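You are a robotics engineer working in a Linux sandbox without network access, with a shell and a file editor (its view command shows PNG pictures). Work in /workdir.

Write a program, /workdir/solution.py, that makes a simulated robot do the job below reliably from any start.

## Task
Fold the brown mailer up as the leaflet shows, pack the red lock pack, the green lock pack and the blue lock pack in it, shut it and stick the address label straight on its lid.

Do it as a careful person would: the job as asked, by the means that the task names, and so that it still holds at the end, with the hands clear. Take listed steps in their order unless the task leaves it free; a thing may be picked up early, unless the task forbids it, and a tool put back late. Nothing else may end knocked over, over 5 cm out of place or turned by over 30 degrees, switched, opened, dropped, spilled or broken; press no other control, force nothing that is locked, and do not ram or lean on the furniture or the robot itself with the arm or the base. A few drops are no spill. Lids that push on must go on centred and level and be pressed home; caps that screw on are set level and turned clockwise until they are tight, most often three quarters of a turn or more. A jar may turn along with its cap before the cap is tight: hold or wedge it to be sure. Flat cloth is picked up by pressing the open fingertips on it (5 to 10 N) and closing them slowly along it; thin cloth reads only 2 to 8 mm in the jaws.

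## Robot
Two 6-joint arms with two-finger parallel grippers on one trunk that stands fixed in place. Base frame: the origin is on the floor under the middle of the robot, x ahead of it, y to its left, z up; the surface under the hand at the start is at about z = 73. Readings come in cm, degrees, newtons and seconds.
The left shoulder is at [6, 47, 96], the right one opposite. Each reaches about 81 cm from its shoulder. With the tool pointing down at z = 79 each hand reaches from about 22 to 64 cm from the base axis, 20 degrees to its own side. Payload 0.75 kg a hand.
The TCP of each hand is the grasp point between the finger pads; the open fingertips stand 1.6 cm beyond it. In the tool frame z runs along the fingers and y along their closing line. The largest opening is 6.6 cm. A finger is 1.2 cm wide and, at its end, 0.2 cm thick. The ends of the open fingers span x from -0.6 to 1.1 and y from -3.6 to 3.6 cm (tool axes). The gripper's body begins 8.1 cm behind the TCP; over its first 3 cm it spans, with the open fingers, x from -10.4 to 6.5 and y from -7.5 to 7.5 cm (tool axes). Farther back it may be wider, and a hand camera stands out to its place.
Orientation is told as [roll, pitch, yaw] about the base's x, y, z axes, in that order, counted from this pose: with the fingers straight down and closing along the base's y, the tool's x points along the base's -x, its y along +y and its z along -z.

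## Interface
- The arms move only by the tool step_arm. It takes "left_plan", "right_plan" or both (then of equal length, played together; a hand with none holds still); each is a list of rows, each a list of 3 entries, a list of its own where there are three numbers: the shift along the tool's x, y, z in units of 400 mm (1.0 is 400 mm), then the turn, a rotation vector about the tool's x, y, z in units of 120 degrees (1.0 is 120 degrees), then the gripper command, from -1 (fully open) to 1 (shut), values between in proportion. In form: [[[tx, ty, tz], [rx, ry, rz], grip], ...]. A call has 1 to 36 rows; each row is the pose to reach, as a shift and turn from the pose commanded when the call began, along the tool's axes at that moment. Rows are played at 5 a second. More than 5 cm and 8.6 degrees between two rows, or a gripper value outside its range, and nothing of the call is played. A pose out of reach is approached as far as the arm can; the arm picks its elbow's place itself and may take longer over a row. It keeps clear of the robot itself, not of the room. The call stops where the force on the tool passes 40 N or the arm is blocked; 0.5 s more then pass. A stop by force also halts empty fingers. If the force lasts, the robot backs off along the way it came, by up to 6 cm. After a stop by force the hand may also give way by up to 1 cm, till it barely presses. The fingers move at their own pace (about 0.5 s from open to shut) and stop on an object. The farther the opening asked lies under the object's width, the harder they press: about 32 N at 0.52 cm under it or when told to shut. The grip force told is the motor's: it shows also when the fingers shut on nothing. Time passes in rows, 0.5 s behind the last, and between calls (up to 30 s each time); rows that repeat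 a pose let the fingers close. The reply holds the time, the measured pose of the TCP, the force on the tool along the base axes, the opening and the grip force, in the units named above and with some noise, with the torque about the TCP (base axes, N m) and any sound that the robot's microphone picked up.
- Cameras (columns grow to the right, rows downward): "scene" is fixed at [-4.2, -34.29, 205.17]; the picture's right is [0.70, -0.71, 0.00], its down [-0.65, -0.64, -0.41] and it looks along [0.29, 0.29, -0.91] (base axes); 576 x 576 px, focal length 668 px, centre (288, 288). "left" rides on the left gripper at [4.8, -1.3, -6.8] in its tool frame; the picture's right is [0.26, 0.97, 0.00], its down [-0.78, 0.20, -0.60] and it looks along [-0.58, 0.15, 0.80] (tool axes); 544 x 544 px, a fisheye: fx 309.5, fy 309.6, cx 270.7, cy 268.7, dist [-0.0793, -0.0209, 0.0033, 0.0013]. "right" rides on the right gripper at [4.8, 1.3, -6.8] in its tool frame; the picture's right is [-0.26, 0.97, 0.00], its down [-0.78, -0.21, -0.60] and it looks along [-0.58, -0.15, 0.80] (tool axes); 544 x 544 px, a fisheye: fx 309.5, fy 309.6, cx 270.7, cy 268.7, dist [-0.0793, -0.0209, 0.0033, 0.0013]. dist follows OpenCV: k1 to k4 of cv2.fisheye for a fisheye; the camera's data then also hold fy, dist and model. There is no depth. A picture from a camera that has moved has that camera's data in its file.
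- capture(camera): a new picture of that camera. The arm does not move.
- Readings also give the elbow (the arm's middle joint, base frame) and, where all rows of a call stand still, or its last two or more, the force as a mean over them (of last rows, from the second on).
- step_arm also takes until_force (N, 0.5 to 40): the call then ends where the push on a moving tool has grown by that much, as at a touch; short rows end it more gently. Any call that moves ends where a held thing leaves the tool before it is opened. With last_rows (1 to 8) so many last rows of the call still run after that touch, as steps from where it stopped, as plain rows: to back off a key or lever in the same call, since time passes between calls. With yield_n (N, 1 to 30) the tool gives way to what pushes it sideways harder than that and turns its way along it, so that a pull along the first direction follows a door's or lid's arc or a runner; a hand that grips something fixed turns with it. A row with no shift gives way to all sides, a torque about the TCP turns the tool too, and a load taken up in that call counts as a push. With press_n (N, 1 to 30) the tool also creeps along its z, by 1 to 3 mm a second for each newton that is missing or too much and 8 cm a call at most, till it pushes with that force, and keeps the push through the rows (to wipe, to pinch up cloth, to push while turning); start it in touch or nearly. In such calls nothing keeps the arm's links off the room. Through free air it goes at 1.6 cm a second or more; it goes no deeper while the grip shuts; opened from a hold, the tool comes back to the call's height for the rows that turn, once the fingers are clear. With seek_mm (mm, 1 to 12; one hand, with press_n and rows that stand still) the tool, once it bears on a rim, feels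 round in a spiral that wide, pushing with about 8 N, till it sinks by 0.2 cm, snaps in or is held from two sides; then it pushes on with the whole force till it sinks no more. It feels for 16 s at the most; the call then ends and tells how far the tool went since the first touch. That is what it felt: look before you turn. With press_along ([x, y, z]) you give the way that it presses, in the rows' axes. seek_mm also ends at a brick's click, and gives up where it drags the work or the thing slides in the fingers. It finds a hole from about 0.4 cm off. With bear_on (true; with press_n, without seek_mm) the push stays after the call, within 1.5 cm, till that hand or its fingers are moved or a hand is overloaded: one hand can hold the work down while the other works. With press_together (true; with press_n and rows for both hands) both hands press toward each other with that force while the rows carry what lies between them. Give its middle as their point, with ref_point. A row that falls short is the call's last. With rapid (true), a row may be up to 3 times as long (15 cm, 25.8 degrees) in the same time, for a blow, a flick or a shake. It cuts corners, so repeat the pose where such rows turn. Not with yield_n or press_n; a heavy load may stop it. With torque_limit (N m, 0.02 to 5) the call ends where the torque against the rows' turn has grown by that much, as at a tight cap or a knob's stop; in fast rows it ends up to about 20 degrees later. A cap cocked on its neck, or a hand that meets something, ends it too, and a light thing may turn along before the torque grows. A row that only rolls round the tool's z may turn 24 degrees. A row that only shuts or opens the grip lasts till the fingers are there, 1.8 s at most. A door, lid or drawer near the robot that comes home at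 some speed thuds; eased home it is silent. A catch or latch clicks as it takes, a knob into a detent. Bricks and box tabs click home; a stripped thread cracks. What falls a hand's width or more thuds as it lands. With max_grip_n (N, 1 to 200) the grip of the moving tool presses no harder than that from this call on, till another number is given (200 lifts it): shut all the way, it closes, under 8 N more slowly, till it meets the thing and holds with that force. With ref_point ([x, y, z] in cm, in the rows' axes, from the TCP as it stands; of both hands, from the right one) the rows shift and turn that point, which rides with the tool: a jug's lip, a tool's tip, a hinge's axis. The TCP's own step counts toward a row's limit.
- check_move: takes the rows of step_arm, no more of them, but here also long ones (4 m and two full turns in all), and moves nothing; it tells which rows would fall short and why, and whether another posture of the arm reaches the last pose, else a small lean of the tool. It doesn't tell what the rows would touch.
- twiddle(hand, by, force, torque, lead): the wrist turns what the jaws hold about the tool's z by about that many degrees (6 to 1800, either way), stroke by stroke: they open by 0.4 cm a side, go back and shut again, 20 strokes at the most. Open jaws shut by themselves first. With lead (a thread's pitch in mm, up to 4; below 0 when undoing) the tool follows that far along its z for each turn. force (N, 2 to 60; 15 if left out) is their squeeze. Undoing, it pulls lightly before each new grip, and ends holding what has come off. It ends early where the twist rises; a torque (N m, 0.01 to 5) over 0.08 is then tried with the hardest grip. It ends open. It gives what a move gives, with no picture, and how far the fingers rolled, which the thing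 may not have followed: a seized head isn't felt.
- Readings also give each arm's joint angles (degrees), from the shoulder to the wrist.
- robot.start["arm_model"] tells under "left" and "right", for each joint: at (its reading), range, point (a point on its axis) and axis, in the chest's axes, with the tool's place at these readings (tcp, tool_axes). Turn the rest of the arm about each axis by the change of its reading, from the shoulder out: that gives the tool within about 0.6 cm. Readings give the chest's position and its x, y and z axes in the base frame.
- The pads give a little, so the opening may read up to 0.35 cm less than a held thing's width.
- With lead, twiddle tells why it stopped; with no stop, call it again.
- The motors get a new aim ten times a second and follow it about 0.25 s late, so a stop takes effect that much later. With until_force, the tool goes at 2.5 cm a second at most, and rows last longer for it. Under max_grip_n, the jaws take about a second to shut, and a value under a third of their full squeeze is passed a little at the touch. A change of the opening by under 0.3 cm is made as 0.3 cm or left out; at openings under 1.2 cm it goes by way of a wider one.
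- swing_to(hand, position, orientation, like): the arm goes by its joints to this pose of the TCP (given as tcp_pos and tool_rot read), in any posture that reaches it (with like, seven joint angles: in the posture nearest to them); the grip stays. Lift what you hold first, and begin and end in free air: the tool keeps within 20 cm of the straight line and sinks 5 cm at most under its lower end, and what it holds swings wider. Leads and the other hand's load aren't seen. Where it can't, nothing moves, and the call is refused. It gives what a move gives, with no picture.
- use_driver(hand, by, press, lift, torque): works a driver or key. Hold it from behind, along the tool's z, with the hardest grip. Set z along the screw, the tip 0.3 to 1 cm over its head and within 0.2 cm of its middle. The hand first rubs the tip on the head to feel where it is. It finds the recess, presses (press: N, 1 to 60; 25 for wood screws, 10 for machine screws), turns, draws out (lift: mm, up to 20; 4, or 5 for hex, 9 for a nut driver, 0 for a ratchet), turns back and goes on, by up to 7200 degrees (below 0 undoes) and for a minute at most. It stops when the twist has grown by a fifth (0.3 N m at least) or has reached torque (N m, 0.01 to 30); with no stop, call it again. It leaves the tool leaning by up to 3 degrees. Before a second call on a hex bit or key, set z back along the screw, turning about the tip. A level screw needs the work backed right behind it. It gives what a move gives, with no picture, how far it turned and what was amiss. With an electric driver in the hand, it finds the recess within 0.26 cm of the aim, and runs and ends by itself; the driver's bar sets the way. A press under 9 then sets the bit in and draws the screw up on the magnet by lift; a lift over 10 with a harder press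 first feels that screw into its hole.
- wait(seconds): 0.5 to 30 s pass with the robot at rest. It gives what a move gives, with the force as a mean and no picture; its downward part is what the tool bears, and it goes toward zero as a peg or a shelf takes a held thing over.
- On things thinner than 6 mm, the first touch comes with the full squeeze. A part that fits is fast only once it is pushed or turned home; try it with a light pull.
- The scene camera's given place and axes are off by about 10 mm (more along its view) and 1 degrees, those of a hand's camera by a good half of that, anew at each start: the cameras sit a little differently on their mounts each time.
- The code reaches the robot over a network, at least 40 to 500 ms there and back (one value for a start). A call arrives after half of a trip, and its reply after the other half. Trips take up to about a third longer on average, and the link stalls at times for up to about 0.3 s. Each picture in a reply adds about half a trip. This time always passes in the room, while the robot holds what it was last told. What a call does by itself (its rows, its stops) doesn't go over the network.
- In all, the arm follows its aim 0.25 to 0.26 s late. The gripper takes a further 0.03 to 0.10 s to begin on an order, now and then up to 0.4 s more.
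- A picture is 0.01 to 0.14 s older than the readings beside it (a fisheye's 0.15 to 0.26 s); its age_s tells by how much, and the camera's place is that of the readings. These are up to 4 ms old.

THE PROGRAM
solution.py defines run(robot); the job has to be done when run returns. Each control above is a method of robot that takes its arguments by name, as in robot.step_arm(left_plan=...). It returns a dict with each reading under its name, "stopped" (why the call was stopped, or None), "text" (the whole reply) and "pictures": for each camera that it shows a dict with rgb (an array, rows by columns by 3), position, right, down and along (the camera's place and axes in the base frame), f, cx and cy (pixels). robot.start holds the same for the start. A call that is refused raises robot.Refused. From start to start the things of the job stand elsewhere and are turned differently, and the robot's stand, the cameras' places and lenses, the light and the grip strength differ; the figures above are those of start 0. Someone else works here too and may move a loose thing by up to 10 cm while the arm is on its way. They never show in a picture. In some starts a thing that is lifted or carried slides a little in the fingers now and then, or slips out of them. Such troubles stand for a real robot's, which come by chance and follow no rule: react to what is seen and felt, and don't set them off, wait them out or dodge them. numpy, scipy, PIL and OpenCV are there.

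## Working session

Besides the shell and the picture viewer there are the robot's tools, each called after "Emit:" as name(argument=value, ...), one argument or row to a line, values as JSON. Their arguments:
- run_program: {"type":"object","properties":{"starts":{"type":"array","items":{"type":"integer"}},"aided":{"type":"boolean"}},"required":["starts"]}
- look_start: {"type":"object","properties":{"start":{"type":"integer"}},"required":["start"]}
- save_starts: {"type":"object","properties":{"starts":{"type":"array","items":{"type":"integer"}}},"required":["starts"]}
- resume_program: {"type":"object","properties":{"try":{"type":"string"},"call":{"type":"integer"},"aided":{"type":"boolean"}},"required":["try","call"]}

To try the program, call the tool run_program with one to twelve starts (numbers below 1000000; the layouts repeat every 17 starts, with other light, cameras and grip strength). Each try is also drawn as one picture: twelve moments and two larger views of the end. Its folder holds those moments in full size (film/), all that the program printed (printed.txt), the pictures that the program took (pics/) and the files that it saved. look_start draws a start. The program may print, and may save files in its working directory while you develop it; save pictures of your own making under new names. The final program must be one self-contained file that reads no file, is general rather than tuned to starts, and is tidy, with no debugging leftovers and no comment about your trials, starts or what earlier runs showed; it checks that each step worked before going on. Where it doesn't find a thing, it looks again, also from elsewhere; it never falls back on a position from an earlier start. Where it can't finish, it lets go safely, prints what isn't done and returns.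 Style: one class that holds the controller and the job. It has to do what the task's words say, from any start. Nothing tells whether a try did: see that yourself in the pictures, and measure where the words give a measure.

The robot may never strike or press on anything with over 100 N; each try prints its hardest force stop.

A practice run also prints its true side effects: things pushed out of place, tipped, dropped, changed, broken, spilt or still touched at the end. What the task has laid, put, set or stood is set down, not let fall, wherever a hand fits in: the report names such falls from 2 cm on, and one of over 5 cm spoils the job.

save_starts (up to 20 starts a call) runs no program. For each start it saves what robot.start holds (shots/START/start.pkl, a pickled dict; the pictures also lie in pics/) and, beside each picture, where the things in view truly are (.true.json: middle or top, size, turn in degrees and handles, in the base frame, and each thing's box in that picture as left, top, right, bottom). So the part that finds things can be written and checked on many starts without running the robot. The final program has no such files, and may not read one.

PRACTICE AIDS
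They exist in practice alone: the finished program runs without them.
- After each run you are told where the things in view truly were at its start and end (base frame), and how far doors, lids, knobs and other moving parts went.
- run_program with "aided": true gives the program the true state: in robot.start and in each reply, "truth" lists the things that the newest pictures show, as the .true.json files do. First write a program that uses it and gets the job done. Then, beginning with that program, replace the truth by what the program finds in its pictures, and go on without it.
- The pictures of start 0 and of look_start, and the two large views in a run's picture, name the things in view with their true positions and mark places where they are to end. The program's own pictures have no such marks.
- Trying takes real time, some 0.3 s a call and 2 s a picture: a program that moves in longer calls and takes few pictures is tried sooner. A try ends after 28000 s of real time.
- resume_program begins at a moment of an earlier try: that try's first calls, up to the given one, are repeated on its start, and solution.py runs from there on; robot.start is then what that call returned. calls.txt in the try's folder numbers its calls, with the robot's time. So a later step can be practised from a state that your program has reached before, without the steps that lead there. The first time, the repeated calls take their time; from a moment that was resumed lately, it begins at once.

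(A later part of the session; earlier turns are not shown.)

```bash
cd /workdir && cat src/30_hands.py src/40_packs.py
```

```text
    # ------------------------------------------------------------------ common moves

    def home(self, hand):
        """Beside and above the mailer, with all of it in the hand camera's view."""
        return self.tip(hand, [2, 18, 20], [25, 0, 80], OPEN, place=on_table(max(31, self.box[0, 3]), self.line, 0))

    def park(self, *hands):
        self.move(**{hand: self.home(hand) for hand in hands or SIDE}, pace=4.0, rest=1)

    def rise(self, hand, height=4.0, width=None):
        self.move(**{hand: self.shifted(hand, height * UP, width)}, touching=True)

    def hand_points(self, pose, width=OPEN):
        """Points all over a hand at this pose."""
        shares = np.linspace(0, 1, 5)[:, None, None, None]
        return carry(pose, np.concatenate([(block[:, None] * shares + block[None] * (1 - shares)).reshape(-1, 3)
                                           for block in self.hand_blocks(width)]))

    def strain(self, hand, pose, width=OPEN, margin=2.6):
        """How far a pose lies out of the arm's easy reach or too near the platform, in cm."""
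        joints = self.solve(hand, pose)
        distance, angle = apart(self.forward(hand, joints), pose)
        beyond = self.hand_points(pose, width)[:, ::2] - PLATFORM
        gap = (np.linalg.norm(np.maximum(beyond, 0), axis=1) + np.minimum(beyond.max(1), 0)).min()
        cramped = np.maximum([22 - joints[2], 22 - joints[4], abs(joints[5]) - 160], 0).sum() / 10
        return distance + angle / 5 + cramped + max(0, margin - gap)

    def feeder_gap(self, pose):
        """How far an open hand at this pose keeps from the label's feeder."""
        x, y, z = self.hand_points(inverse(self.label) @ pose).T
        return np.max([np.abs(x - 2.7) - 7.2, np.abs(y) - 6, z], 0).min()

    def free_views(self):
        """New pictures from the hands that neither hold nor press anything."""
        return [self.picture(hand) for hand in SIDE if self.width[hand] > OPEN - 0.1 and not self.force[hand].any()]

    def look(self, loose=None, views=None):
        """Follow the box and its loose creases (name: how far off it may be) in new pictures."""
        loose = loose or {}
        for wide in (False, True, True):
            views, box, fold = views or self.free_views(), self.box, dict(self.fold)
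            for reach, grain in [(12, 2.0)] * wide + [(4, 1.0)]:
                box = self.search(views, fold, box, reach, np.arange(-2, 2.1, 0.5 / grain) * reach * grain, grain)
                for name in loose:
                    fold[name] = self.scan(views, box, fold, name, loose[name]) if loose[name] > 9 else fold[name]
            box, fold, _, edges = self.track(views, box, fold, {name: min(span, 12) for name, span in loose.items()})
            if edges['good'][edges['free']].mean() > 0.55:
                self.box, self.fold = box, fold
                say('   edges',edges['good'].sum(),len(edges['good']))
                return
            say('   poor look',edges['good'][edges['free']].mean())
            if wide:
                self.park(*[view['hand'] for view in views])
                views = None
        raise Failed('the mailer was lost from sight')

    def near(self, place, distance, angle):
        """Whether the box is this near to a place."""
        return np.max(np.divide(apart(self.box, place), [distance, angle])) < 1

    def hold(self, hand, point, angles, press=16, above=5.0):
        """Press the card on the table with the shut fingertips."""
        self.move(**{hand: [self.tip(hand, [*point, z], angles) for z in (above, 1.2)]})
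        self.move(**{hand: [self.tip(hand, [*point, CARD], angles, force=-force * UP) for force in (0, press)]},
                  pace=1.0, touching=True)

    def clamp(self, hand, point=(0.5, 20), width=OPEN, press=20):
        """Press this hand's side wall on the table with both open fingertips, so that the blank cannot turn."""
        def at(tilt, height, force=0):
            return self.tip(hand, [*point, height], [10, tilt, -90], width, force=-force * UP)

        self.move(**{hand: [at(4, 6), at(4, 1.5)]})
        heights = []
        for tilt in (4, -4):
            self.move(**{hand: [at(tilt, 0.55), at(tilt, 0.55, 10)]}, pace=1.0, touching=True)
            heights.append(min(self.tip_at(hand, finger)[2] for finger in (-1, 1)))
        tilt = np.clip(np.degrees((heights[1] - heights[0]) / (width + 0.2)), -3, 3)
        self.move(**{hand: at(tilt, np.mean(heights), press)}, touching=True)
        say('   clamp',hand,np.round(heights,2),round(tilt,1),[round(self.tip_at(hand,f)[2],2) for f in (1,-1)],self.now[hand+'_contact_force'],self.now[hand+'_torque'])

    def unhold(self, hand, shift=(0, 0, 5)):
        self.move(**{hand: [self.shifted(hand, 0.3 * UP), self.shifted(hand, shift)]}, touching=True)

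    def drag(self, goal):
        """Slide the blank to a place under one fingertip of each hand: on the back ears while they lie flat, else on the sides.

        There the fingertips trail the wrists, as they would dig in when pushed ahead upright.
        """
        spot, angles = ((9, 12), [0, 0, 0]) if self.fold['back'] < 15 else ((-3.5, 20.3), [12, 18, 0])
        start, ways = self.box, {}
        self.move(**{hand: [self.tip(hand, [*spot, z], angles) for z in (6, 1.2)] for hand in SIDE})
        for hand in SIDE:
            poses = [self.tip(hand, [*spot, CARD + 0.3 * sin(angles[1])], angles, place=between(start, goal, share))[0]
                     for share in (0, 0, 0, 0.33, 0.67, 1)]
            along = unit(poses[-1][:3, 3] - poses[0][:3, 3])
            ways[hand] = [(pose, 0.0, force) for pose, force in zip(poses, [0 * UP, -12 * UP] + [6 * along - 12 * UP] * 4)]
        self.move(**ways, pace=1.2, touching=True)
        self.box = goal
        self.move(**{hand: [self.shifted(hand, z * UP) for z in (0.5, 6)] for hand in SIDE}, touching=True)

    def bring(self, x, within=0.7):
        """Slide the mailer square in front of the robot, this far ahead."""
        goal = on_table(x, self.line, 0)
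        for _ in range(5):
            if self.near(goal, within, 3 * within):
                return
            self.drag(goal)
            self.park()
            self.look()
        raise Failed('the mailer could not be brought into place')

    # ------------------------------------------------------------------ handling the packs

    def pack_grasp(self, pack, yaw, pitch, height=0.0, width=OPEN):
        return self.tip('left', [0, 0, 0.85 + height], [0, pitch, yaw], width, place=pack)

    def choose_grasp(self, pack, goals):
        """The grasp (yaw, pitch) and the first of the goals that the left hand reaches with it."""
        def cost(place, yaw, pitch):
            pose = self.pack_grasp(place, yaw, pitch)[0]
            x, y, z = carry(pose, np.concatenate(self.hand_blocks(OPEN))).T
            leaflet = np.minimum(x - 60 - 0.3 * (z - TABLE), min(27, place[1, 3]) - y).max()
            along, across, ahead = carry(inverse(lid), np.stack([x, y, z], 1)).T
            behind = np.min([along - 12, 30 - along, 14 - np.abs(across), 0.5 - ahead], 0).max()
            return self.strain('left', pose) + 0.3 * max(0, leaflet) + 0.3 * max(0, behind)

        lid = self.panel_poses(self.box, self.fold)[NAMES.index('lid')]
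        grasps = [(yaw, pitch) for pitch in (0, 12, -12, 25, -25, 35, -35) for yaw in (0, 180)]
        costs = {grasp: cost(pack, *grasp) + abs(grasp[1]) / 200 for grasp in grasps}
        options = []
        for goal in goals:
            for grasp in sorted(grasps, key=costs.get)[:6]:
                options.append((costs[grasp] + cost(goal, *grasp), grasp, goal))
                if options[-1][0] < 0.3:
                    return options[-1][1:]
        return min(options, key=lambda option: option[0])[1:]

    def draw_out(self, colour):
        """Slide a pack that the jaws cannot get at toward the middle of the arm's reach, under the shut fingertips."""
        def at(point, angles, force=(0, 0, 0)):
            return self.tip('left', point, angles, place=FLOOR, force=force)

        top = self.packs[colour][:3, 3] + (PACK[2] - TABLE) * UP
        way = np.array([np.sign(42 - top[0]), 0, 0])
        angles = min(([0, ahead, spin] for spin in (0, 90) for ahead in (-15, 15, -25, 25, -35, 35)),
                     key=lambda angles: round(self.strain('left', at(top, angles)[0]), 1))
        self.move(left=[at(top + z * UP, angles) for z in (8, 1)])
        self.move(left=[at(top, angles), at(top, angles, -8 * UP), at(top + 6.5 * way, angles, 3 * way - 8 * UP)],
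                  pace=1.0, touching=True)
        self.unhold('left', 8 * UP)
        self.find_packs([colour])

    def pick(self, colour, goals):
        """Take up a pack so that it can be set on one of the goals; gives the grasp and that goal."""
        for _ in range(6):
            grasp, goal = self.choose_grasp(self.packs[colour], goals)
            before = self.packs[colour]
            if self.strain('left', self.pack_grasp(before, *grasp)[0]) > 0.6:
                self.draw_out(colour)
                continue
            self.move(left=self.pack_grasp(before, *grasp, 8), pace=4.0, rest=2)
            sight = self.see_pack(self.picture('left'), colour)
            if sight is None:
                self.find_packs([colour])
                continue
            pack = sight[0] if sight[0][:3, 0] @ before[:3, 0] > 0 else sight[0] @ frame(turn([0, 0, 180]))
            self.packs[colour] = pack
            if np.max(np.divide(apart(pack, before), [1.9, 15])) > 1:
                continue
            self.go(left=self.pack_grasp(pack, *grasp, 2.2))
            self.move(left=self.pack_grasp(pack, *grasp), pace=1.5)
            self.grip('left', 3.5)
            held = abs(self.now['left_width'] - PACK[1]) < 0.6
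            if held and self.move(left=self.pack_grasp(pack, *grasp, 3, 3.5), touching=True):
                return grasp, goal
            self.grip('left', OPEN)
            self.rise('left', 6)
        raise Failed(f'the {colour} pack could not be picked up')

    def set_down(self, colour, grasp, goal, way, width=OPEN):
        """Carry the held pack by way of some places, lower it on its goal and let go; whether it was held till then.

        At the last of the places, above the goal, a picture tells how far the pack has slid in the fingers.
        """
        def held():
            return self.now['left_width'] > PACK[1] - 0.6

        poses = [self.pack_grasp(place, *grasp, 0, 3.5) for place in way]
        if not self.go(left=poses, rest=1) and held():
            self.go(left=poses[-1], rest=1)
        sight = held() and self.see_pack(self.picture('left'), colour, way[-1][2, 3] - TABLE)
        slid = (sight[0] - way[-1])[:3, 3] * [1, 1, 0] if sight else np.zeros(3)
        say('   slid',colour,bool(sight),slid)
        place = frame(None, -slid * (0.8 < np.linalg.norm(slid) < 4)) @ goal
        if held():
            self.go(left=self.pack_grasp(place, *grasp, 2.6, 3.5))
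        done = held()
        if done:
            self.move(left=self.pack_grasp(place, *grasp, -0.1, 3.5), pace=1.0, touching=True)
            done, self.packs[colour] = held(), goal
        self.grip('left', width)
        self.rise('left', 7)
        return done

    def find_packs(self, colours=COLOURS):
        """Look over the table with the left hand till these packs have been seen."""
        missing = list(colours)
        for point, angles in (([38, 20, 20], [0, 10, 0]), ([50, 18, 18], [0, 15, 0]), ([30, 24, 16], [0, 0, 0]),
                              ([44, 24, 20], [10, -3, 70]), ([36, 4, 24], [10, 10, 0])):
            self.move(left=self.tip('left', point, angles, OPEN, place=FLOOR), pace=4.0, rest=2)
            seen = self.see_packs([self.picture('left')], missing)
            missing = [colour for colour in missing if colour not in seen]
            if not missing:
                return
        raise Failed(f'the {missing[0]} pack was not found')

    def clearance(self, place, zones, colour):
        """The gap between a pack at this place and the zones, and the room that it and its grasp have to spare beside the other packs."""
        rim = carry(place, [[x, y, 0] for x in np.linspace(-3.6, 3.6, 7) for y in np.linspace(-2.4, 2.4, 5)])
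        fingers = carry(place, [[x, y, 0] for x in (-1.2, 1.2) for y in (-4.0, 4.0)])
        others = [carry(pack, corners(PACK)) for name, pack in self.packs.items() if name != colour]
        return (min(outside(zone, rim).min() for zone in zones),
                min(min(outside(other, rim).min() - 1.5, outside(other, fingers).min() - 0.4) for other in others))

    def parking_spots(self, colour, zones, ahead=np.arange(55.8, 24, -2.0)):
        """Places for a pack outside the zones: this far ahead, from the table's left edge on, or else on another pack."""
        places = (on_table(x, y, 0) for x in ahead for y in np.arange(self.leftmost, 0, -0.5))
        spots = list(islice((place for place in places if min(self.clearance(place, zones, colour)) > 0.1), 4))
        piles = [frame(None, PACK[2] * UP) @ pack for name, pack in self.packs.items()
                 if name != colour and self.clearance(pack, zones, name)[0] > -0.5 and self.covered(name) in (None, colour)]
        piles.sort(key=lambda pile: 10 * pile[2, 3] - pile[1, 3] + 5 * max(0, pile[0, 3] - 58))
        return [spot @ frame(turn([0, 0, yaw])) for spot in spots or piles[:1] for yaw in (0, 180)]

    def covered(self, colour):
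        """The pack that lies on this one, if any."""
        gaps = {name: pack[:3, 3] - self.packs[colour][:3, 3] for name, pack in self.packs.items()}
        return next((name for name, gap in gaps.items() if gap[2] > 1 and np.hypot(*gap[:2]) < 5), None)

    def put_aside(self, colour, spots):
        """Carry a pack, well above the others, to one of these places."""
        if not spots:
            raise Failed(f'there is no room to put the {colour} pack aside')
        grasp, goal = self.pick(colour, spots)
        height = max(pack[2, 3] for pack in self.packs.values()) + PACK[2] + 3.5
        way = [frame(None, (height - place[2, 3]) * UP) @ place for place in (self.packs[colour], goal)]
        if not self.set_down(colour, grasp, goal, way):
            self.find_packs([colour])

    def make_room(self, zones, later=()):
        """Carry the packs out of these zones, to places that the later zones spare too.

        Packs that lie badly on the far side, where they all go, are lined up first, and no pile is left higher than need be.
        """
        def crowds(colour, areas):
            return self.clearance(self.packs[colour], areas, colour)[0] < -0.5

        def free_ground(colour):
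            return [spot[1, 3] for spot in self.parking_spots(colour, all_zones) if spot[2, 3] < TABLE + 1]

        def blocks(colour):
            x, y, _ = carry(self.packs[colour], corners(PACK)).min(0)
            return 42 < x < 58.5 and (crowds(colour, all_zones) or y + 3.6 < max(free_ground(colour), default=y))

        all_zones = [*zones, *later]
        for _ in range(8):
            urgent = [colour for colour in COLOURS
                      if crowds(colour, zones) or self.packs[colour][2, 3] > TABLE + 3 and free_ground(colour)]
            if not urgent:
                return
            colours = [colour for colour in COLOURS[::-1] if (colour in urgent or blocks(colour)) and not self.covered(colour)]
            colour = max(colours or urgent, key=lambda name: max(44, self.packs[name][0, 3]))
            self.put_aside(colour, self.parking_spots(colour, all_zones))
        raise Failed('the packs could not be put aside')

    def work_zones(self):
        """What the blank and the hands sweep while it is folded."""
        return [np.array([[x, y] for x in xs for y in (-40, self.line + reach)])
                for xs, reach in (((10, 51.5), 24.5), ((22, 50.5), 33), ((10, 58), 9))]

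    def pack_in(self, colour, point):
        """Carry a pack round the open lid and set it on this point in the box."""
        def beside(x, height):
            return self.box @ frame(turn([-15, 0, 0]), [x, 22, height]) @ frame(spot[:3, :3])

        for _ in range(4):
            box = self.box
            past = np.clip((inverse(box) @ self.packs[colour])[0, 3] - 6, 0, 19)
            self.move(left=[self.tip('left', [x, 23, 11], [15, -10, 0], OPEN) for x in (0, past)], pace=4.0)
            cover = self.covered(colour)
            if cover:
                self.put_aside(cover, self.parking_spots(cover, [carry(box, corners([90, 33, 0]))], (30, 48, 39)))
            grasp, goal = self.pick(colour, [box @ frame(turn([0, 0, yaw]), point) for yaw in (0, 180)])
            spot = inverse(box) @ goal
            self.look()
            self.box = box if self.near(box, 0.8, 2.5) else self.box
            goal = self.box @ spot
            way = [beside(past, 7), beside(0, 7), beside(0, 8.5), frame(None, (8.5 - point[2]) * UP) @ goal]
            if not self.set_down(colour, grasp, goal, way, 5.6):
                self.move(left=[self.shifted('left', 4 * UP), self.pack_grasp(way[-1], *grasp, 1)])
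            self.play([{'left': (self.sent['left'], OPEN)}] * 2)
            sight = self.see_pack(self.picture('left'), colour, point[2])
            say('  in', None if sight is None else ((inverse(self.box) @ sight[0])[:3, 3], heading(inverse(self.box) @ sight[0])))
            self.move(left=[self.pack_grasp(place, *grasp, 1) for place in way[:1:-1]], pace=4.0)
            if sight and (np.abs(carry(inverse(self.box) @ sight[0], corners(PACK))[:, :2] - [1, 0]) < [5.4, 6.8]).all():
                self.packs[colour] = sight[0]
                return
            self.find_packs([colour])
        raise Failed(f'the {colour} pack could not be put in the box')
```

```bash
cd /workdir && cat src/50_fold.py
```

```text
    # ------------------------------------------------------------------ folding

    def spot(self, name, point, **angles):
        """Where in the box frame a point of a panel of the flat blank is, with some creases at other angles."""
        return carry(self.panel_poses(frame(), {**self.fold, **angles})[NAMES.index(name)], point)

    def catch_edge(self, hand, place, edge, length, squeeze, pitch=0, spin=0, gap=0.6):
        """Close one fingertip against a free edge while the other presses on the card; whether it grips.

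        In the frame of this place the flap points toward the hand's own side.
        """
        def at(roll, height, press=0.0, push=0.0):
            point = [edge[0], edge[1] + gap - OPEN / 2, height + 0.55 * abs(sin(pitch))]
            return self.tip(hand, point, [roll, pitch, spin], OPEN, place=place, force=[0, -push, -press])

        self.go(**{hand: [at(0, 5), at(0, 1.4)]})
        self.move(**{hand: [at(0, CARD), at(0, CARD, 10)]}, pace=0.7, touching=True)
        card = self.tip_at(hand, cos(spin))[2]
        self.move(**{hand: at(5, CARD, 10)}, touching=True)
        roll = np.clip(np.degrees((card - self.tip_at(hand, -cos(spin))[2] - 0.06) / (OPEN + 0.2)), -1, 4)
        self.move(**{hand: at(roll, CARD / 2, 16, 3)}, touching=True)
        self.play([{hand: (self.sent[hand], length - 1.8)}], max_grip_n=squeeze)
        say('   catch',squeeze,self.now[hand+'_width'],self.now[hand+'_grasp_force'],round(roll,1))
        return self.now[hand + '_width'] > length - 1.3

    def roll_up(self, hand, place, edge, length, most, **grasp):
        """Catch a flap's edge, roll it up as far as the arm reaches and let it go."""
        caught = self.catch_edge(hand, place, edge, length, **grasp)
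        start, width, force = self.aimed(hand), self.width[hand], self.force[hand]
        pivot = carry(place, [edge[0], SIDE[hand] * (edge[1] - length - 0.2), CARD / 2])

        def at(angle):
            rotation = turn(SIDE[hand] * angle * place[:3, 0])
            return frame(rotation, pivot - rotation @ pivot) @ start

        angle = caught * next((angle for angle in range(most, 20, -3) if self.strain(hand, at(angle)) < 0.3), 20)
        if caught:
            steps = (1, 2, 3.5, 6, *np.linspace(10, angle, angle // 4))
            self.move(**{hand: [(at(step), width, force) for step in steps]}, touching=True, rest=4)
            caught = self.now[hand + '_width'] > width + 0.4
        say('   roll',angle,caught,self.now[hand + '_width'])
        self.move(**{hand: [(at(angle), OPEN, share * force) for share in (0.3, 0)]}, touching=True, max_grip_n=200)
        self.move(**{hand: [self.shifted(hand, 3 * UP), (frame(None, 7 * UP) @ start, OPEN, np.zeros(3))]}, touching=True)
        return angle * caught

    def fork(self, angle, point, width=OPEN):
        """The left hand's waypoint with its lower fingertip on a point of the lid, the back wall being at this angle."""
        spin = np.interp(angle + self.fold['lid'], [0, 36, 150], [0, 40, 93])
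        return self.tip('left', self.spot('lid', point, back=angle), [58, 0, spin], width, finger=-1)

    def open_flap(self, hand, name, least, yaw, *catch, squeeze=7, **grasp):
        """Roll a flap up by its edge till it stays open far enough for a finger; after a slip the grip is changed."""
        slips = 0
        for _ in range(10):
            if self.fold[name] > least:
                return
            angle = self.roll_up(hand, self.box @ frame(turn([0, 0, yaw])), *catch, squeeze=squeeze + (0, 1, -1, 2)[slips % 4], **grasp)
            slips += not angle
            self.fold[name] = max(self.fold[name], 0.5 * (self.fold[name] + angle - 13))
            self.park(hand)
            self.look({name: 8, 'back': 4})
        raise Failed(f'the {name} flap could not be lifted off the table')

    def swing_back_wall(self, peak):
        """Push the back wall up to an angle with a finger behind the lid."""
        rest = self.fold['back']
        if rest < 15:
            x = 19.3
            self.go(left=[self.fork(0, [x, 16.5, z]) for z in (5, 0.7)])
            way = [self.fork(angle, [x, y, 0.45]) for angle, y in ((0, 14.5), (0, 9.0), (3, 8.4), (8, 7.6), (16, 7))]
        else:
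            x = 18.2
            self.go(left=[self.fork(rest, [x, 17, z]) for z in (2, -2.0)])
            way = [self.fork(rest, [x, 8.5, -2.0])]
        way += [self.fork(angle, [x, 7, 0]) for angle in (*np.arange(max(30, rest + 5), peak, 8), peak)]
        self.move(left=way, pace=1.2, touching=True)

    def leave_lid(self, start, rest):
        """Let the back wall swing back to its rest and draw the fingers out sideways."""
        way = [self.fork(angle, [18.5, 7, 0]) for angle in np.arange(start, rest - 15, -8)]
        self.move(left=way + [self.fork(rest - 15, [18.5, 18, 0])], pace=2.0, touching=True)
        self.fold['back'] = rest

    def bear_down(self, wall, press=0.0):
        """The left hand's waypoint that holds the back wall at this angle and pushes along the pinched lid."""
        slope = np.interp(wall, [92, 128, 150, 165], [92, 72, 87, 94])
        along = self.box[:3, :3] @ [cos(slope), 0, sin(slope)]
        return self.lid_pinch(wall, slope - wall, 0.3)[0], 0.0, -press * along

    def lid_pinch(self, wall, lid, width):
        """The left hand's waypoint with its far pad flat on the back of the lid."""
        place = self.box @ frame(turn([0, 90 - wall - lid, 0]), self.spot('back', [12.2, 0, CARD / 2], back=wall))
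        return self.tip('left', [CARD / 2 + 0.1, 7, 6], [54, 0, 90], width, -1, place)

    def set_back_wall(self, peak):
        """Overbend the back wall by pressing the lid down on it, edge on, and give the crease time to set."""
        def reached():
            return min(range(100, 180), key=lambda wall: apart(self.bear_down(wall)[0], self.tool('left'))[0])

        self.swing_back_wall(88)
        self.move(left=[self.lid_pinch(92, 0, width) for width in (5, 0.3)], pace=1.0, touching=True)
        self.grip('left', 0)
        self.where('left'); self.peek('left')
        self.move(left=[self.bear_down(wall, (wall - 98) / 4) for wall in range(98, 140, 8)], pace=0.4, touching=True)
        press = 10
        for force in np.linspace(27, 36, 12):
            done = self.move(left=self.bear_down(min(reached() + 7, peak + 3), press), pace=0.4, touching=True, rest=2)
            say('   bear',round(press,1),reached(),self.now['left_contact_force'])
            if reached() >= peak:
                break
            press = min(24, press + np.clip(force - np.linalg.norm(self.now['left_contact_force']), -3, 4) if done else press - 3)
        self.now = self.robot.wait(seconds=14)
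        self.peek('left')
        self.move(left=[(self.lid_pinch(wall, 95 - wall, 0.3)[0], 0.0, np.zeros(3)) for wall in (154, 145)], pace=1.0, touching=True)
        self.move(left=[self.lid_pinch(118, -26, 2.5), self.lid_pinch(100, -30, 5)], pace=1.5, touching=True)
        self.fold.update({'back': 94, 'lid': -27, 'left back ear': -35, 'right back ear': -35})
        self.move(left=[self.fork(self.fold['back'], [18.5, y, -2]) for y in (7, 18)], pace=2.0, touching=True)

    def front_hook(self, angle, reach, drop=0.0, width=2.0):
        """The right hand's waypoint with its near fingertip behind the front wall."""
        point = [3.2, 5.9 + reach * cos(angle), CARD / 2 + reach * sin(angle) - drop]
        lean = np.interp(angle, [20, 60, 150], [2, 14, 8])
        return self.tip('right', point, [lean, 17, 0], width, -1, self.box @ frame(turn([0, 0, -90])))

    def sweep_front_wall(self, peak=146):
        """Hook the front wall's edge, push it over and give the crease time to set."""
        def hook(angles):
            return [self.front_hook(angle, 5.0, width=3.0) for angle in angles]

        rest = self.fold['front']
        if rest < 45:
            drop = min(1.3, 6.3 * sin(rest) - 0.6)
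            self.go(right=[self.front_hook(rest, 7.0, down, OPEN) for down in (-4, drop + 0.7 * sin(rest))])
            self.play([{'right': (self.sent['right'], 3.0)}], max_grip_n=4)
            width = self.now['right_width']
            way = [self.front_hook(angle, 7.1 - (OPEN - width) / 2, drop - 0.6 * max(0, sin(angle) - sin(rest)), width)
                   for angle in np.arange(rest + 2, 58, 5)]
            self.move(right=[(pose, 3.0, force) for pose, _, force in way], pace=0.8, touching=True)
            self.where('right',-1); self.peek('right')
        else:
            self.go(right=[self.front_hook(rest - 20, 6.0, down, 5) for down in (-5, 0)])
        self.move(right=hook(np.linspace(72, peak - 6, 8)), pace=1.0, touching=True, max_grip_n=200)
        aim = peak
        for _ in range(5):
            self.move(right=hook([aim]), pace=1.0, touching=True)
            x, _, z = self.tip_at('right', -1)
            short = peak - np.degrees(np.arctan2(z - CARD / 2, -x - 5.9))
            say('   front',round(aim),round(short,1),self.now['right_contact_force'])
            if short < 1.5:
                break
            aim = min(peak + 18, aim + short)
        self.now = self.robot.wait(seconds=18)
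        self.peek('right')
        self.move(right=hook(np.linspace(aim, 70, 7)) + [self.front_hook(70, 5, -6, 3.0)], pace=1.5, touching=True)
        self.fold.update({'front': 0.6 * peak, 'left front ear': -15, 'right front ear': -15})

    def ear_push(self, hand, wall, angle, lift=0.0):
        """The waypoint with the shut fingertips on the outside of an ear.

        The left ears are pushed low, to spare the walls, which nothing holds up yet.
        """
        name, back, low = f'{hand} {wall} ear', wall == 'back', hand == 'left'
        ahead = np.interp(angle, [-45, 0, 15, 70, 130], [0, 12, 14, -16, -20] if back else [-6, -12, -12, -6, -4])
        leans = [44, 46, 48] if low else [46, 30, 18] if back else [18, 18, 18]
        lean, height, reach = (np.interp(angle, [15, 80, 130], values)
                               for values in (leans, [7.4, 8.6, 8.2] if low else [8, 9.6, 9.8], [13.5, 13.1, 13.0]))
        upright = np.interp(angle, [-10, 15, 80], [self.fold[wall], 97, 94]) if low else 90
        point = self.spot(name, [height if back else -height, SIDE[hand] * reach, -0.3], **{wall: upright, name: max(angle, -40)})
        point[0] += np.sign(point[0]) * max(0, -40 - angle) / 10
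        return self.tip(hand, point * [1, SIDE[hand], 1] + lift * np.array([0, sin(lean), cos(lean)]), [lean, ahead, 0])

    def sweep_ear(self, hand, wall, peak):
        """Push an ear in, past its place."""
        name = f'{hand} {wall} ear'
        start = self.fold[name] - 25
        self.move(**{hand: [self.ear_push(hand, wall, start, lift) for lift in (8, 0)]})
        self.move(**{hand: [self.ear_push(hand, wall, angle) for angle in np.linspace(start + 16, peak, 13)]},
                  pace=1.2, touching=True, rest=8)
        self.peek(OTHER[hand],hand)
        self.move(**{hand: [self.ear_push(hand, wall, angle, lift) for angle, lift in ((100, 0), (70, 0.5), (60, 8))]},
                  touching=True)
        self.fold[name] = 0.56 * peak

    def side_touch(self, hand, y, z, lean, width, finger):
        """The waypoint with a fingertip here in the cross-section of this hand's side wall."""
        return self.tip(hand, [-0.8, y, z], [lean, np.interp(lean, [0, 25], [-14, -8]), 0], width, finger)

    def straddle(self, height, width, press=0):
        """The right hand's waypoint with one finger on the base and the other outside the front wall."""
        return self.tip('right', [-2.3, 5, height], [19, 3, -90], width, 1, force=-press * UP)

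    def wall_pinch(self, height, width, place=None, press=0):
        """The left hand's waypoint astride the finished left wall."""
        return self.tip('left', [-2, 9, height], [0, -15, 0], width, place=place, force=-press * UP)

    def grasp_box(self):
        """Take hold of the finished left wall."""
        for _ in range(3):
            self.go(left=[self.wall_pinch(height, 4.5) for height in (11, 7.5)])
            if self.move(left=self.wall_pinch(1.6, 4.5), pace=1.5):
                self.move(left=self.wall_pinch(1.6, 0), touching=True, rest=3)
                if 0.5 < self.now['left_width'] < 1.3:
                    return
            self.move(left=[self.shifted('left', z * UP, 4.5) for z in (0.1, 10)], touching=True)
            self.park()
            self.look()
        raise Failed('the box could not be taken hold of')

    def shift_box(self, goal):
        """Slide the box to a place by its left wall, which stays in the hand."""
        self.move(left=[self.wall_pinch(1.6, 0, between(self.box, goal, share), 3) for share in (0, 0.5, 1)],
                  pace=1.5, touching=True, rest=1)
        self.box = goal

    def put_box(self, goal):
        """Slide the box to a place and let go of its wall."""
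        self.shift_box(goal)
        self.move(left=[self.wall_pinch(height, 3) for height in (1.6, 1.6, 1.6, 10)], touching=True)
        self.park()
        self.look({'lid': 5})

    def right_side_place(self):
        """A place for the box where the right hand gets at its side, within reach and clear of the feeder."""
        def cost(place):
            poses = [place @ touch for touch in touches]
            cramped = max(self.strain('right', pose) for pose in poses) + self.strain('left', place @ hold)
            near = max(0, 2.0 - min(self.feeder_gap(pose) for pose in poses[:2]))
            return 5 * cramped + 3 * near + abs(heading(place)) / 12 + abs(place[0, 3] - 37) / 6 + abs(place[1, 3] - 6) / 8

        touches = [inverse(self.box) @ self.side_touch('right', *point)[0] for point in (
            (24.6, 1, 52, OPEN, -1), (20, 1, 52, OPEN, -1), (5.6, 6.7, -10, 0.4, 1), (8.5, 1.2, 0, 0.9, 1), (9, 8.3, 30, OPEN, -1))]
        hold = inverse(self.box) @ self.wall_pinch(1.6, 0)[0]
        return min((on_table(x, y, yaw) for x in (33, 36, 39) for y in range(2, 14, 2) for yaw in (0, 12)), key=cost)

    def roll_side(self, hand):
        """Raise a side wall, fold its inner half over the ears and pinch it flat against them; whether it lies flat."""
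        def follow(points, pace=1.0):
            done = self.move(**{hand: [self.side_touch(hand, *point) for point in points]}, pace=pace, touching=True, rest=1)
            self.where(hand,points[-1][-1],np.round(points[-1][:2],1))
            return done

        self.clicks = 0
        if self.fold[f'{hand} outer'] < 25:
            self.go(**{hand: [self.side_touch(hand, 24.6, z, 52, OPEN, -1) for z in (6, 0.75)]})
            arc = [(9.33 + 8.15 * cos(angle), CARD / 2 + 8.15 * sin(angle), np.interp(angle, [10, 90], [52, 30]), OPEN, -1)
                   for angle in (12, 24, 38, 52, 66, 80, 93)]
            follow([(17.6, 0.6, 52, OPEN, -1)] + arc + [(y, z, 30, OPEN, -1) for y, z in ((8.0, 7.7), (7.4, 7.2), (6.9, 6.7))])
            self.peek(hand)
            follow([(6.7, 6.7, 25, 0.4, -1)], 0.4)
            follow([(5.8, 6.7, -6, 0.4, 1)])
            follow([(5.7, 6.7, -12, 2.5, 1), (5.6, 6.7, -11, OPEN, 1)], 0.3)
        else:
            _, y, z = self.spot(f'{hand} inner', [0, SIDE[hand] * 19.5, 0]) * SIDE[hand]
            z = abs(z)
            self.go(**{hand: [self.side_touch(hand, y + off, z + off, 35, OPEN, 1) for off in (5, 1.5)]})
            follow([(y - 0.3, z - 0.5, 35, OPEN, 1), (y / 2 + 2.6, z / 2 + 3.0, 24, OPEN, 1), (5.6, 6.3, 12, OPEN, 1)])
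        follow([(5.4, 5.6, 10, OPEN, 1), (5.3, 4.8, 3, 4.6, 1)], 0.8)
        self.peek(hand)
        if hand == 'left':
            self.move(right=self.straddle(CARD, 4.3, 14), touching=True, rest=1)
        flat = (follow([(5.9, 3.6, 0, 3.7, 1), (6.9, 2.2, 0, 2.8, 1), (7.3, 1.3, 0, 2.6, 1)], 0.6)
                and self.tip_at(hand)[2] < 2.6 and follow([(8.95, 1.6, 0, 0, 0)], 0.15)
                and 0.6 < self.now[hand + '_width'] < 1.15)
        self.peek(hand)
        if not flat:
            self.move(**{hand: [self.side_touch(hand, y, z, lean, OPEN, 1)
                                for y, z, lean in ((5.4, 5.6, 10), (6, 7, 15), (10, 11, 30), (12, 15, 30))]}, pace=1.2, touching=True)
        return flat

    def latch(self, hand):
        """Stroke down the pinched side wall, with a light grip that grows, till both its tabs have clicked into the base."""
        def at(height, width, press=0):
            return *self.side_touch(hand, 9, height, 0, width, 0)[:2], -press * UP

        for squeeze in (7, 10, 13, 16):
            if self.clicks > 1:
                break
            self.move(**{hand: [at(height, 1.7) for height in (1.6, 1.6, 1.6, 3)]}, pace=1.0, touching=True)
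            self.move(**{hand: at(3, 0)}, touching=True, rest=5, max_grip_n=squeeze)
            self.move(**{hand: [at(2.5, 0, 8), at(0.9, 0, 8)]}, pace=0.4, touching=True, rest=1)
            self.where(hand,0,f'latch {squeeze}'); self.peek(hand)
        self.move(**{hand: [at(height, 3.5) for height in (1.2, 1.2, 1.2, 10)]}, touching=True, max_grip_n=200)
```

```bash
cd /workdir && cat src/80_job.py
```

```text
    # ------------------------------------------------------------------ the job, step by step

    def survey(self):
        self.calibrate()
        self.find_packs()
        self.find_label()
        self.leftmost = max(pack[1, 3] for pack in self.packs.values())
        self.line = min(1.0, self.leftmost - 19.5)

    def clear_table(self):
        """Put the packs where the blank and the hands won't meet them, and lay the blank square."""
        goal = on_table(27.7, self.line, 0)
        parts = ([(-6, 23), (6, 23)], [(-12.2, 14.5), (21, 14)], [(21, 8.2), (28, 7.8), (29.4, 5.8)])
        swept = [np.concatenate([carry(between(self.box, goal, share), [[x, s * y, 0] for x, y in part for s in (1, -1)])
                                 for share in (0, 0.5, 1)]) for part in parts]
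        for zones, later in ((swept, self.work_zones()), (self.work_zones(), [])):
            self.make_room(zones, later)
            self.park()
            self.look()
            self.bring(27.7)

    def raise_lid(self):
        """Crease the back wall, so that the lid stands off the table."""
        for _ in range(4):
            self.bring(27.7)
            self.open_flap('left', 'left wing', 12.5, 0, (19.9, 13.6), 5.4, 44, pitch=-22)
            self.clamp('right')
            self.swing_back_wall(95)
            self.peek('left')
            self.leave_lid(95, 52)
            self.unhold('right')
            self.park()
            self.look({'back': 60, 'left wing': 8, 'lid': 4})
            if self.fold['back'] > 27:
                return
        raise Failed('the lid could not be raised')

    def fold_front(self):
        for _ in range(4):
            self.bring(37.5)
            self.open_flap('right', 'front', 11, -90, (3.2, 12.2), 6.3, 40, squeeze=8, pitch=12, gap=0.4)
            self.hold('left', (3.5, 3.6), (26, 5, -78), 15)
            self.sweep_front_wall()
            self.unhold('left', (0, 4, 10))
            self.park()
            self.look({'front': 90, 'back': 5, 'left front ear': 35, 'right front ear': 35})
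            if self.fold['front'] > 78:
                return
        raise Failed('the front wall does not stay up')

    def fold_back(self):
        for peak, least in ((166, 87), (169, 86), (172, 84), (172, 80)):
            self.bring(30, 1.2)
            self.clamp('right')
            self.set_back_wall(peak)
            self.unhold('right')
            self.park()
            self.look({'back': 70, 'lid': 30, 'left back ear': 35, 'right back ear': 35, 'left wing': 8, 'front': 5})
            if self.fold['back'] > least:
                return
        raise Failed('the back wall does not stay up')

    def open_side(self, hand):
        self.open_flap(hand, f'{hand} inner', 12.5, 0, (-0.8, 22.55), 6.25, 44, pitch=-6, spin=180, gap=0.45)

    def open_sides(self):
        self.bring(37.5, 1.5)
        for hand in SIDE:
            self.open_side(hand)

    def fold_left_ears(self):
        for _ in range(3):
            walls = [wall for wall in ('front', 'back') if self.fold[f'left {wall} ear'] < 60]
            if not walls:
                return
            self.clamp('right', (-1.2, 14.0), 4.8)
            for wall in walls:
                self.sweep_ear('left', wall, 150)
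            self.unhold('right', (0, 0, 12))
            self.park()
            self.look({'left front ear': 140, 'left back ear': 140, 'front': 5, 'back': 5, 'lid': 5, 'left inner': 4})
        raise Failed('the left ears do not stay in')

    def fold_left_side(self):
        for _ in range(4):
            if self.fold['left inner'] < 10:
                self.open_side('left')
            self.go(right=[self.straddle(height, 6.2) for height in (12, 1.5)])
            self.move(right=[self.straddle(CARD, *step) for step in ((6.2, 0), (6.2, 14), (3.5, 14))],
                      pace=0.5, touching=True, rest=3)
            self.look({'lid': 5, 'left inner': 4})
            if self.roll_side('left'):
                self.latch('left')
            self.move(right=self.straddle(CARD, 6.2), touching=True)
            self.unhold('right', (0, 0, 12))
            self.park()
            if self.side_holds('left'):
                return
        raise Failed('the left side could not be rolled in')

    def side_holds(self, side):
        """See whether a side that was rolled in has stayed so, has sprung back or was missed."""
        def state(*angles):
            return {**self.fold, **{f'{side} {part}': angle for part, angle in
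                                    zip(('outer', 'top', 'inner', 'front ear', 'back ear'), (*angles, 87, 87))}}

        views = self.free_views()
        states = [{**state(90, 81, 98), 'front': 90, 'back': 89}, state(50, 35, 65), self.fold]
        fits = [self.track(views, self.box, fold, {'lid': 5})[3]['good'].mean() for fold in states]
        say('   side',side,'clicks',self.clicks,np.round(fits,2))
        fits[0] += 0.06 if self.clicks else -0.12
        best = int(np.argmax(fits))
        self.fold = states[best]
        loose = {'lid': 5, 'right inner': 5, 'right front ear': 5, 'right back ear': 5} if side == 'left' else {'lid': 5}
        if best:
            loose.update({f'{side} outer': 45, f'{side} top': 8, f'{side} inner': 30, 'back': 5})
        self.look(loose, views)
        return best == 0

    def fold_right_ears(self):
        self.grasp_box()
        self.shift_box(self.right_side_place())
        self.look({'lid': 5, 'right inner': 5, 'right front ear': 25, 'right back ear': 25})
        for _ in range(3):
            walls = [wall for wall in ('front', 'back') if self.fold[f'right {wall} ear'] < 60]
            if not walls:
                return
            for wall in walls:
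                self.sweep_ear('right', wall, 152)
            self.park('right')
            self.look({'right front ear': 140, 'right back ear': 140, 'lid': 5, 'right inner': 4})
        raise Failed('the right ears do not stay in')

    def fold_right_side(self):
        for _ in range(4):
            if self.fold['right inner'] < 10:
                self.open_side('right')
            if self.roll_side('right'):
                self.latch('right')
            self.park('right')
            if self.side_holds('right'):
                self.put_box(on_table(32, self.line, 0))
                return
        raise Failed('the right side could not be rolled in')

    def pack(self):
        for colour, point in zip(COLOURS, ([0.7, -2.5, CARD], [0.7, 3.15, CARD], [0.7, 0.3, CARD + PACK[2]])):
            self.pack_in(colour, point)
        self.park()
        self.look({'lid': 5})

    def square_box(self):
        """Bring the open box back in front of the robot if it has strayed."""
        if not self.near(on_table(32, self.line, 0), 2.0, 8):
            self.grasp_box()
            self.put_box(on_table(32, self.line, 0))

    def crease_lid(self):
        """Fold the tuck flap and both wings forward, one hand holding the lid for the other."""
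        self.square_box()
        self.take_lid()
        self.crease_tuck()
        self.fold_wing('right')
        self.move(left=[self.lid_touch('left', 0, y, 0, width, 0) for y, width in ((6.5, 0), (6.5, 5), (6.5, 5), (17, 5))], touching=True)
        self.fold_wing('left')
        hands = SIDE
        for _ in range(3):
            self.move(**{hand: self.leave_wing(hand) for hand in hands}, pace=1.2, touching=True)
            self.fold['lid'] = -10
            self.park()
            self.look({'lid': 30, 'tuck': 45, 'left wing': 40, 'right wing': 40})
            hands = [hand for hand in SIDE if self.fold[f'{hand} wing'] < 72] or ['left'] * int(self.fold['tuck'] < 42)
            if not hands:
                return
            for hand in hands:
                self.fold_wing(hand)
            if hands == ['left'] and self.fold['tuck'] < 42:
                self.crease_tuck()
        raise Failed('the flaps of the lid do not stay folded')

    def shut(self):
        self.lower_lid()
        self.park()
        self.look({'lid': 50, 'tuck': 25})
        for _ in range(4):
            home = self.tuck_in()
            self.park()
            self.look({'lid': 55})
            if home and self.fold['lid'] > 72:
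                self.fold['lid'] = 91
                return
            self.fold['tuck'] = 55
            self.look({'lid': 8, 'tuck': 40})
        raise Failed('the lid does not stay shut')

    def stick_label(self):
        self.slide_shut_box(on_table(39.5, self.line, 0))
        self.park()
        self.look()
        for _ in range(3):
            self.peel_label()
            grip = self.held_label()
            if grip is not None:
                self.lay_label(grip)
                self.press_label()
                return
            self.find_label()
        raise Failed('the label could not be peeled off')

    def steps(self):
        """The steps, under what they achieve."""
        return {'folding the mailer': [self.survey, self.clear_table, self.raise_lid, self.fold_front, self.fold_back,
                                       self.open_sides, self.fold_left_ears, self.fold_left_side, self.fold_right_ears,
                                       self.fold_right_side],
                'packing it': [self.pack], 'shutting it': [self.crease_lid, self.shut], 'labelling it': [self.stick_label]}

    def withdraw(self):
        """Set down a pack that is still held, let go and take the hands clear."""
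        if self.now['left_width'] > PACK[1] - 0.6 and self.now['left_grasp_force'] > 10:
            self.move(left=self.shifted('left', (TABLE + 2.2 - self.tool('left')[2, 3]) * UP), touching=True, until_force=15)
        self.restart(SIDE)
        self.move(**{hand: [self.shifted(hand, z * UP, OPEN) for z in (0, 0, 0, 8)] for hand in SIDE}, touching=True, max_grip_n=200)
        self.park()

    def run(self):
        """Do the steps in their order; where one cannot be done, let go and tell what is left."""
        undone = self.steps()
        try:
            for name, steps in self.steps().items():
                for step in steps:
                    step()
                del undone[name]
        except (Failed, self.robot.Refused) as error:
            print(f'Stopped, as {error}. Not done: {", ".join(undone)}.')
            self.withdraw()
        else:
            print('The mailer is folded, packed, shut and labelled.')
```

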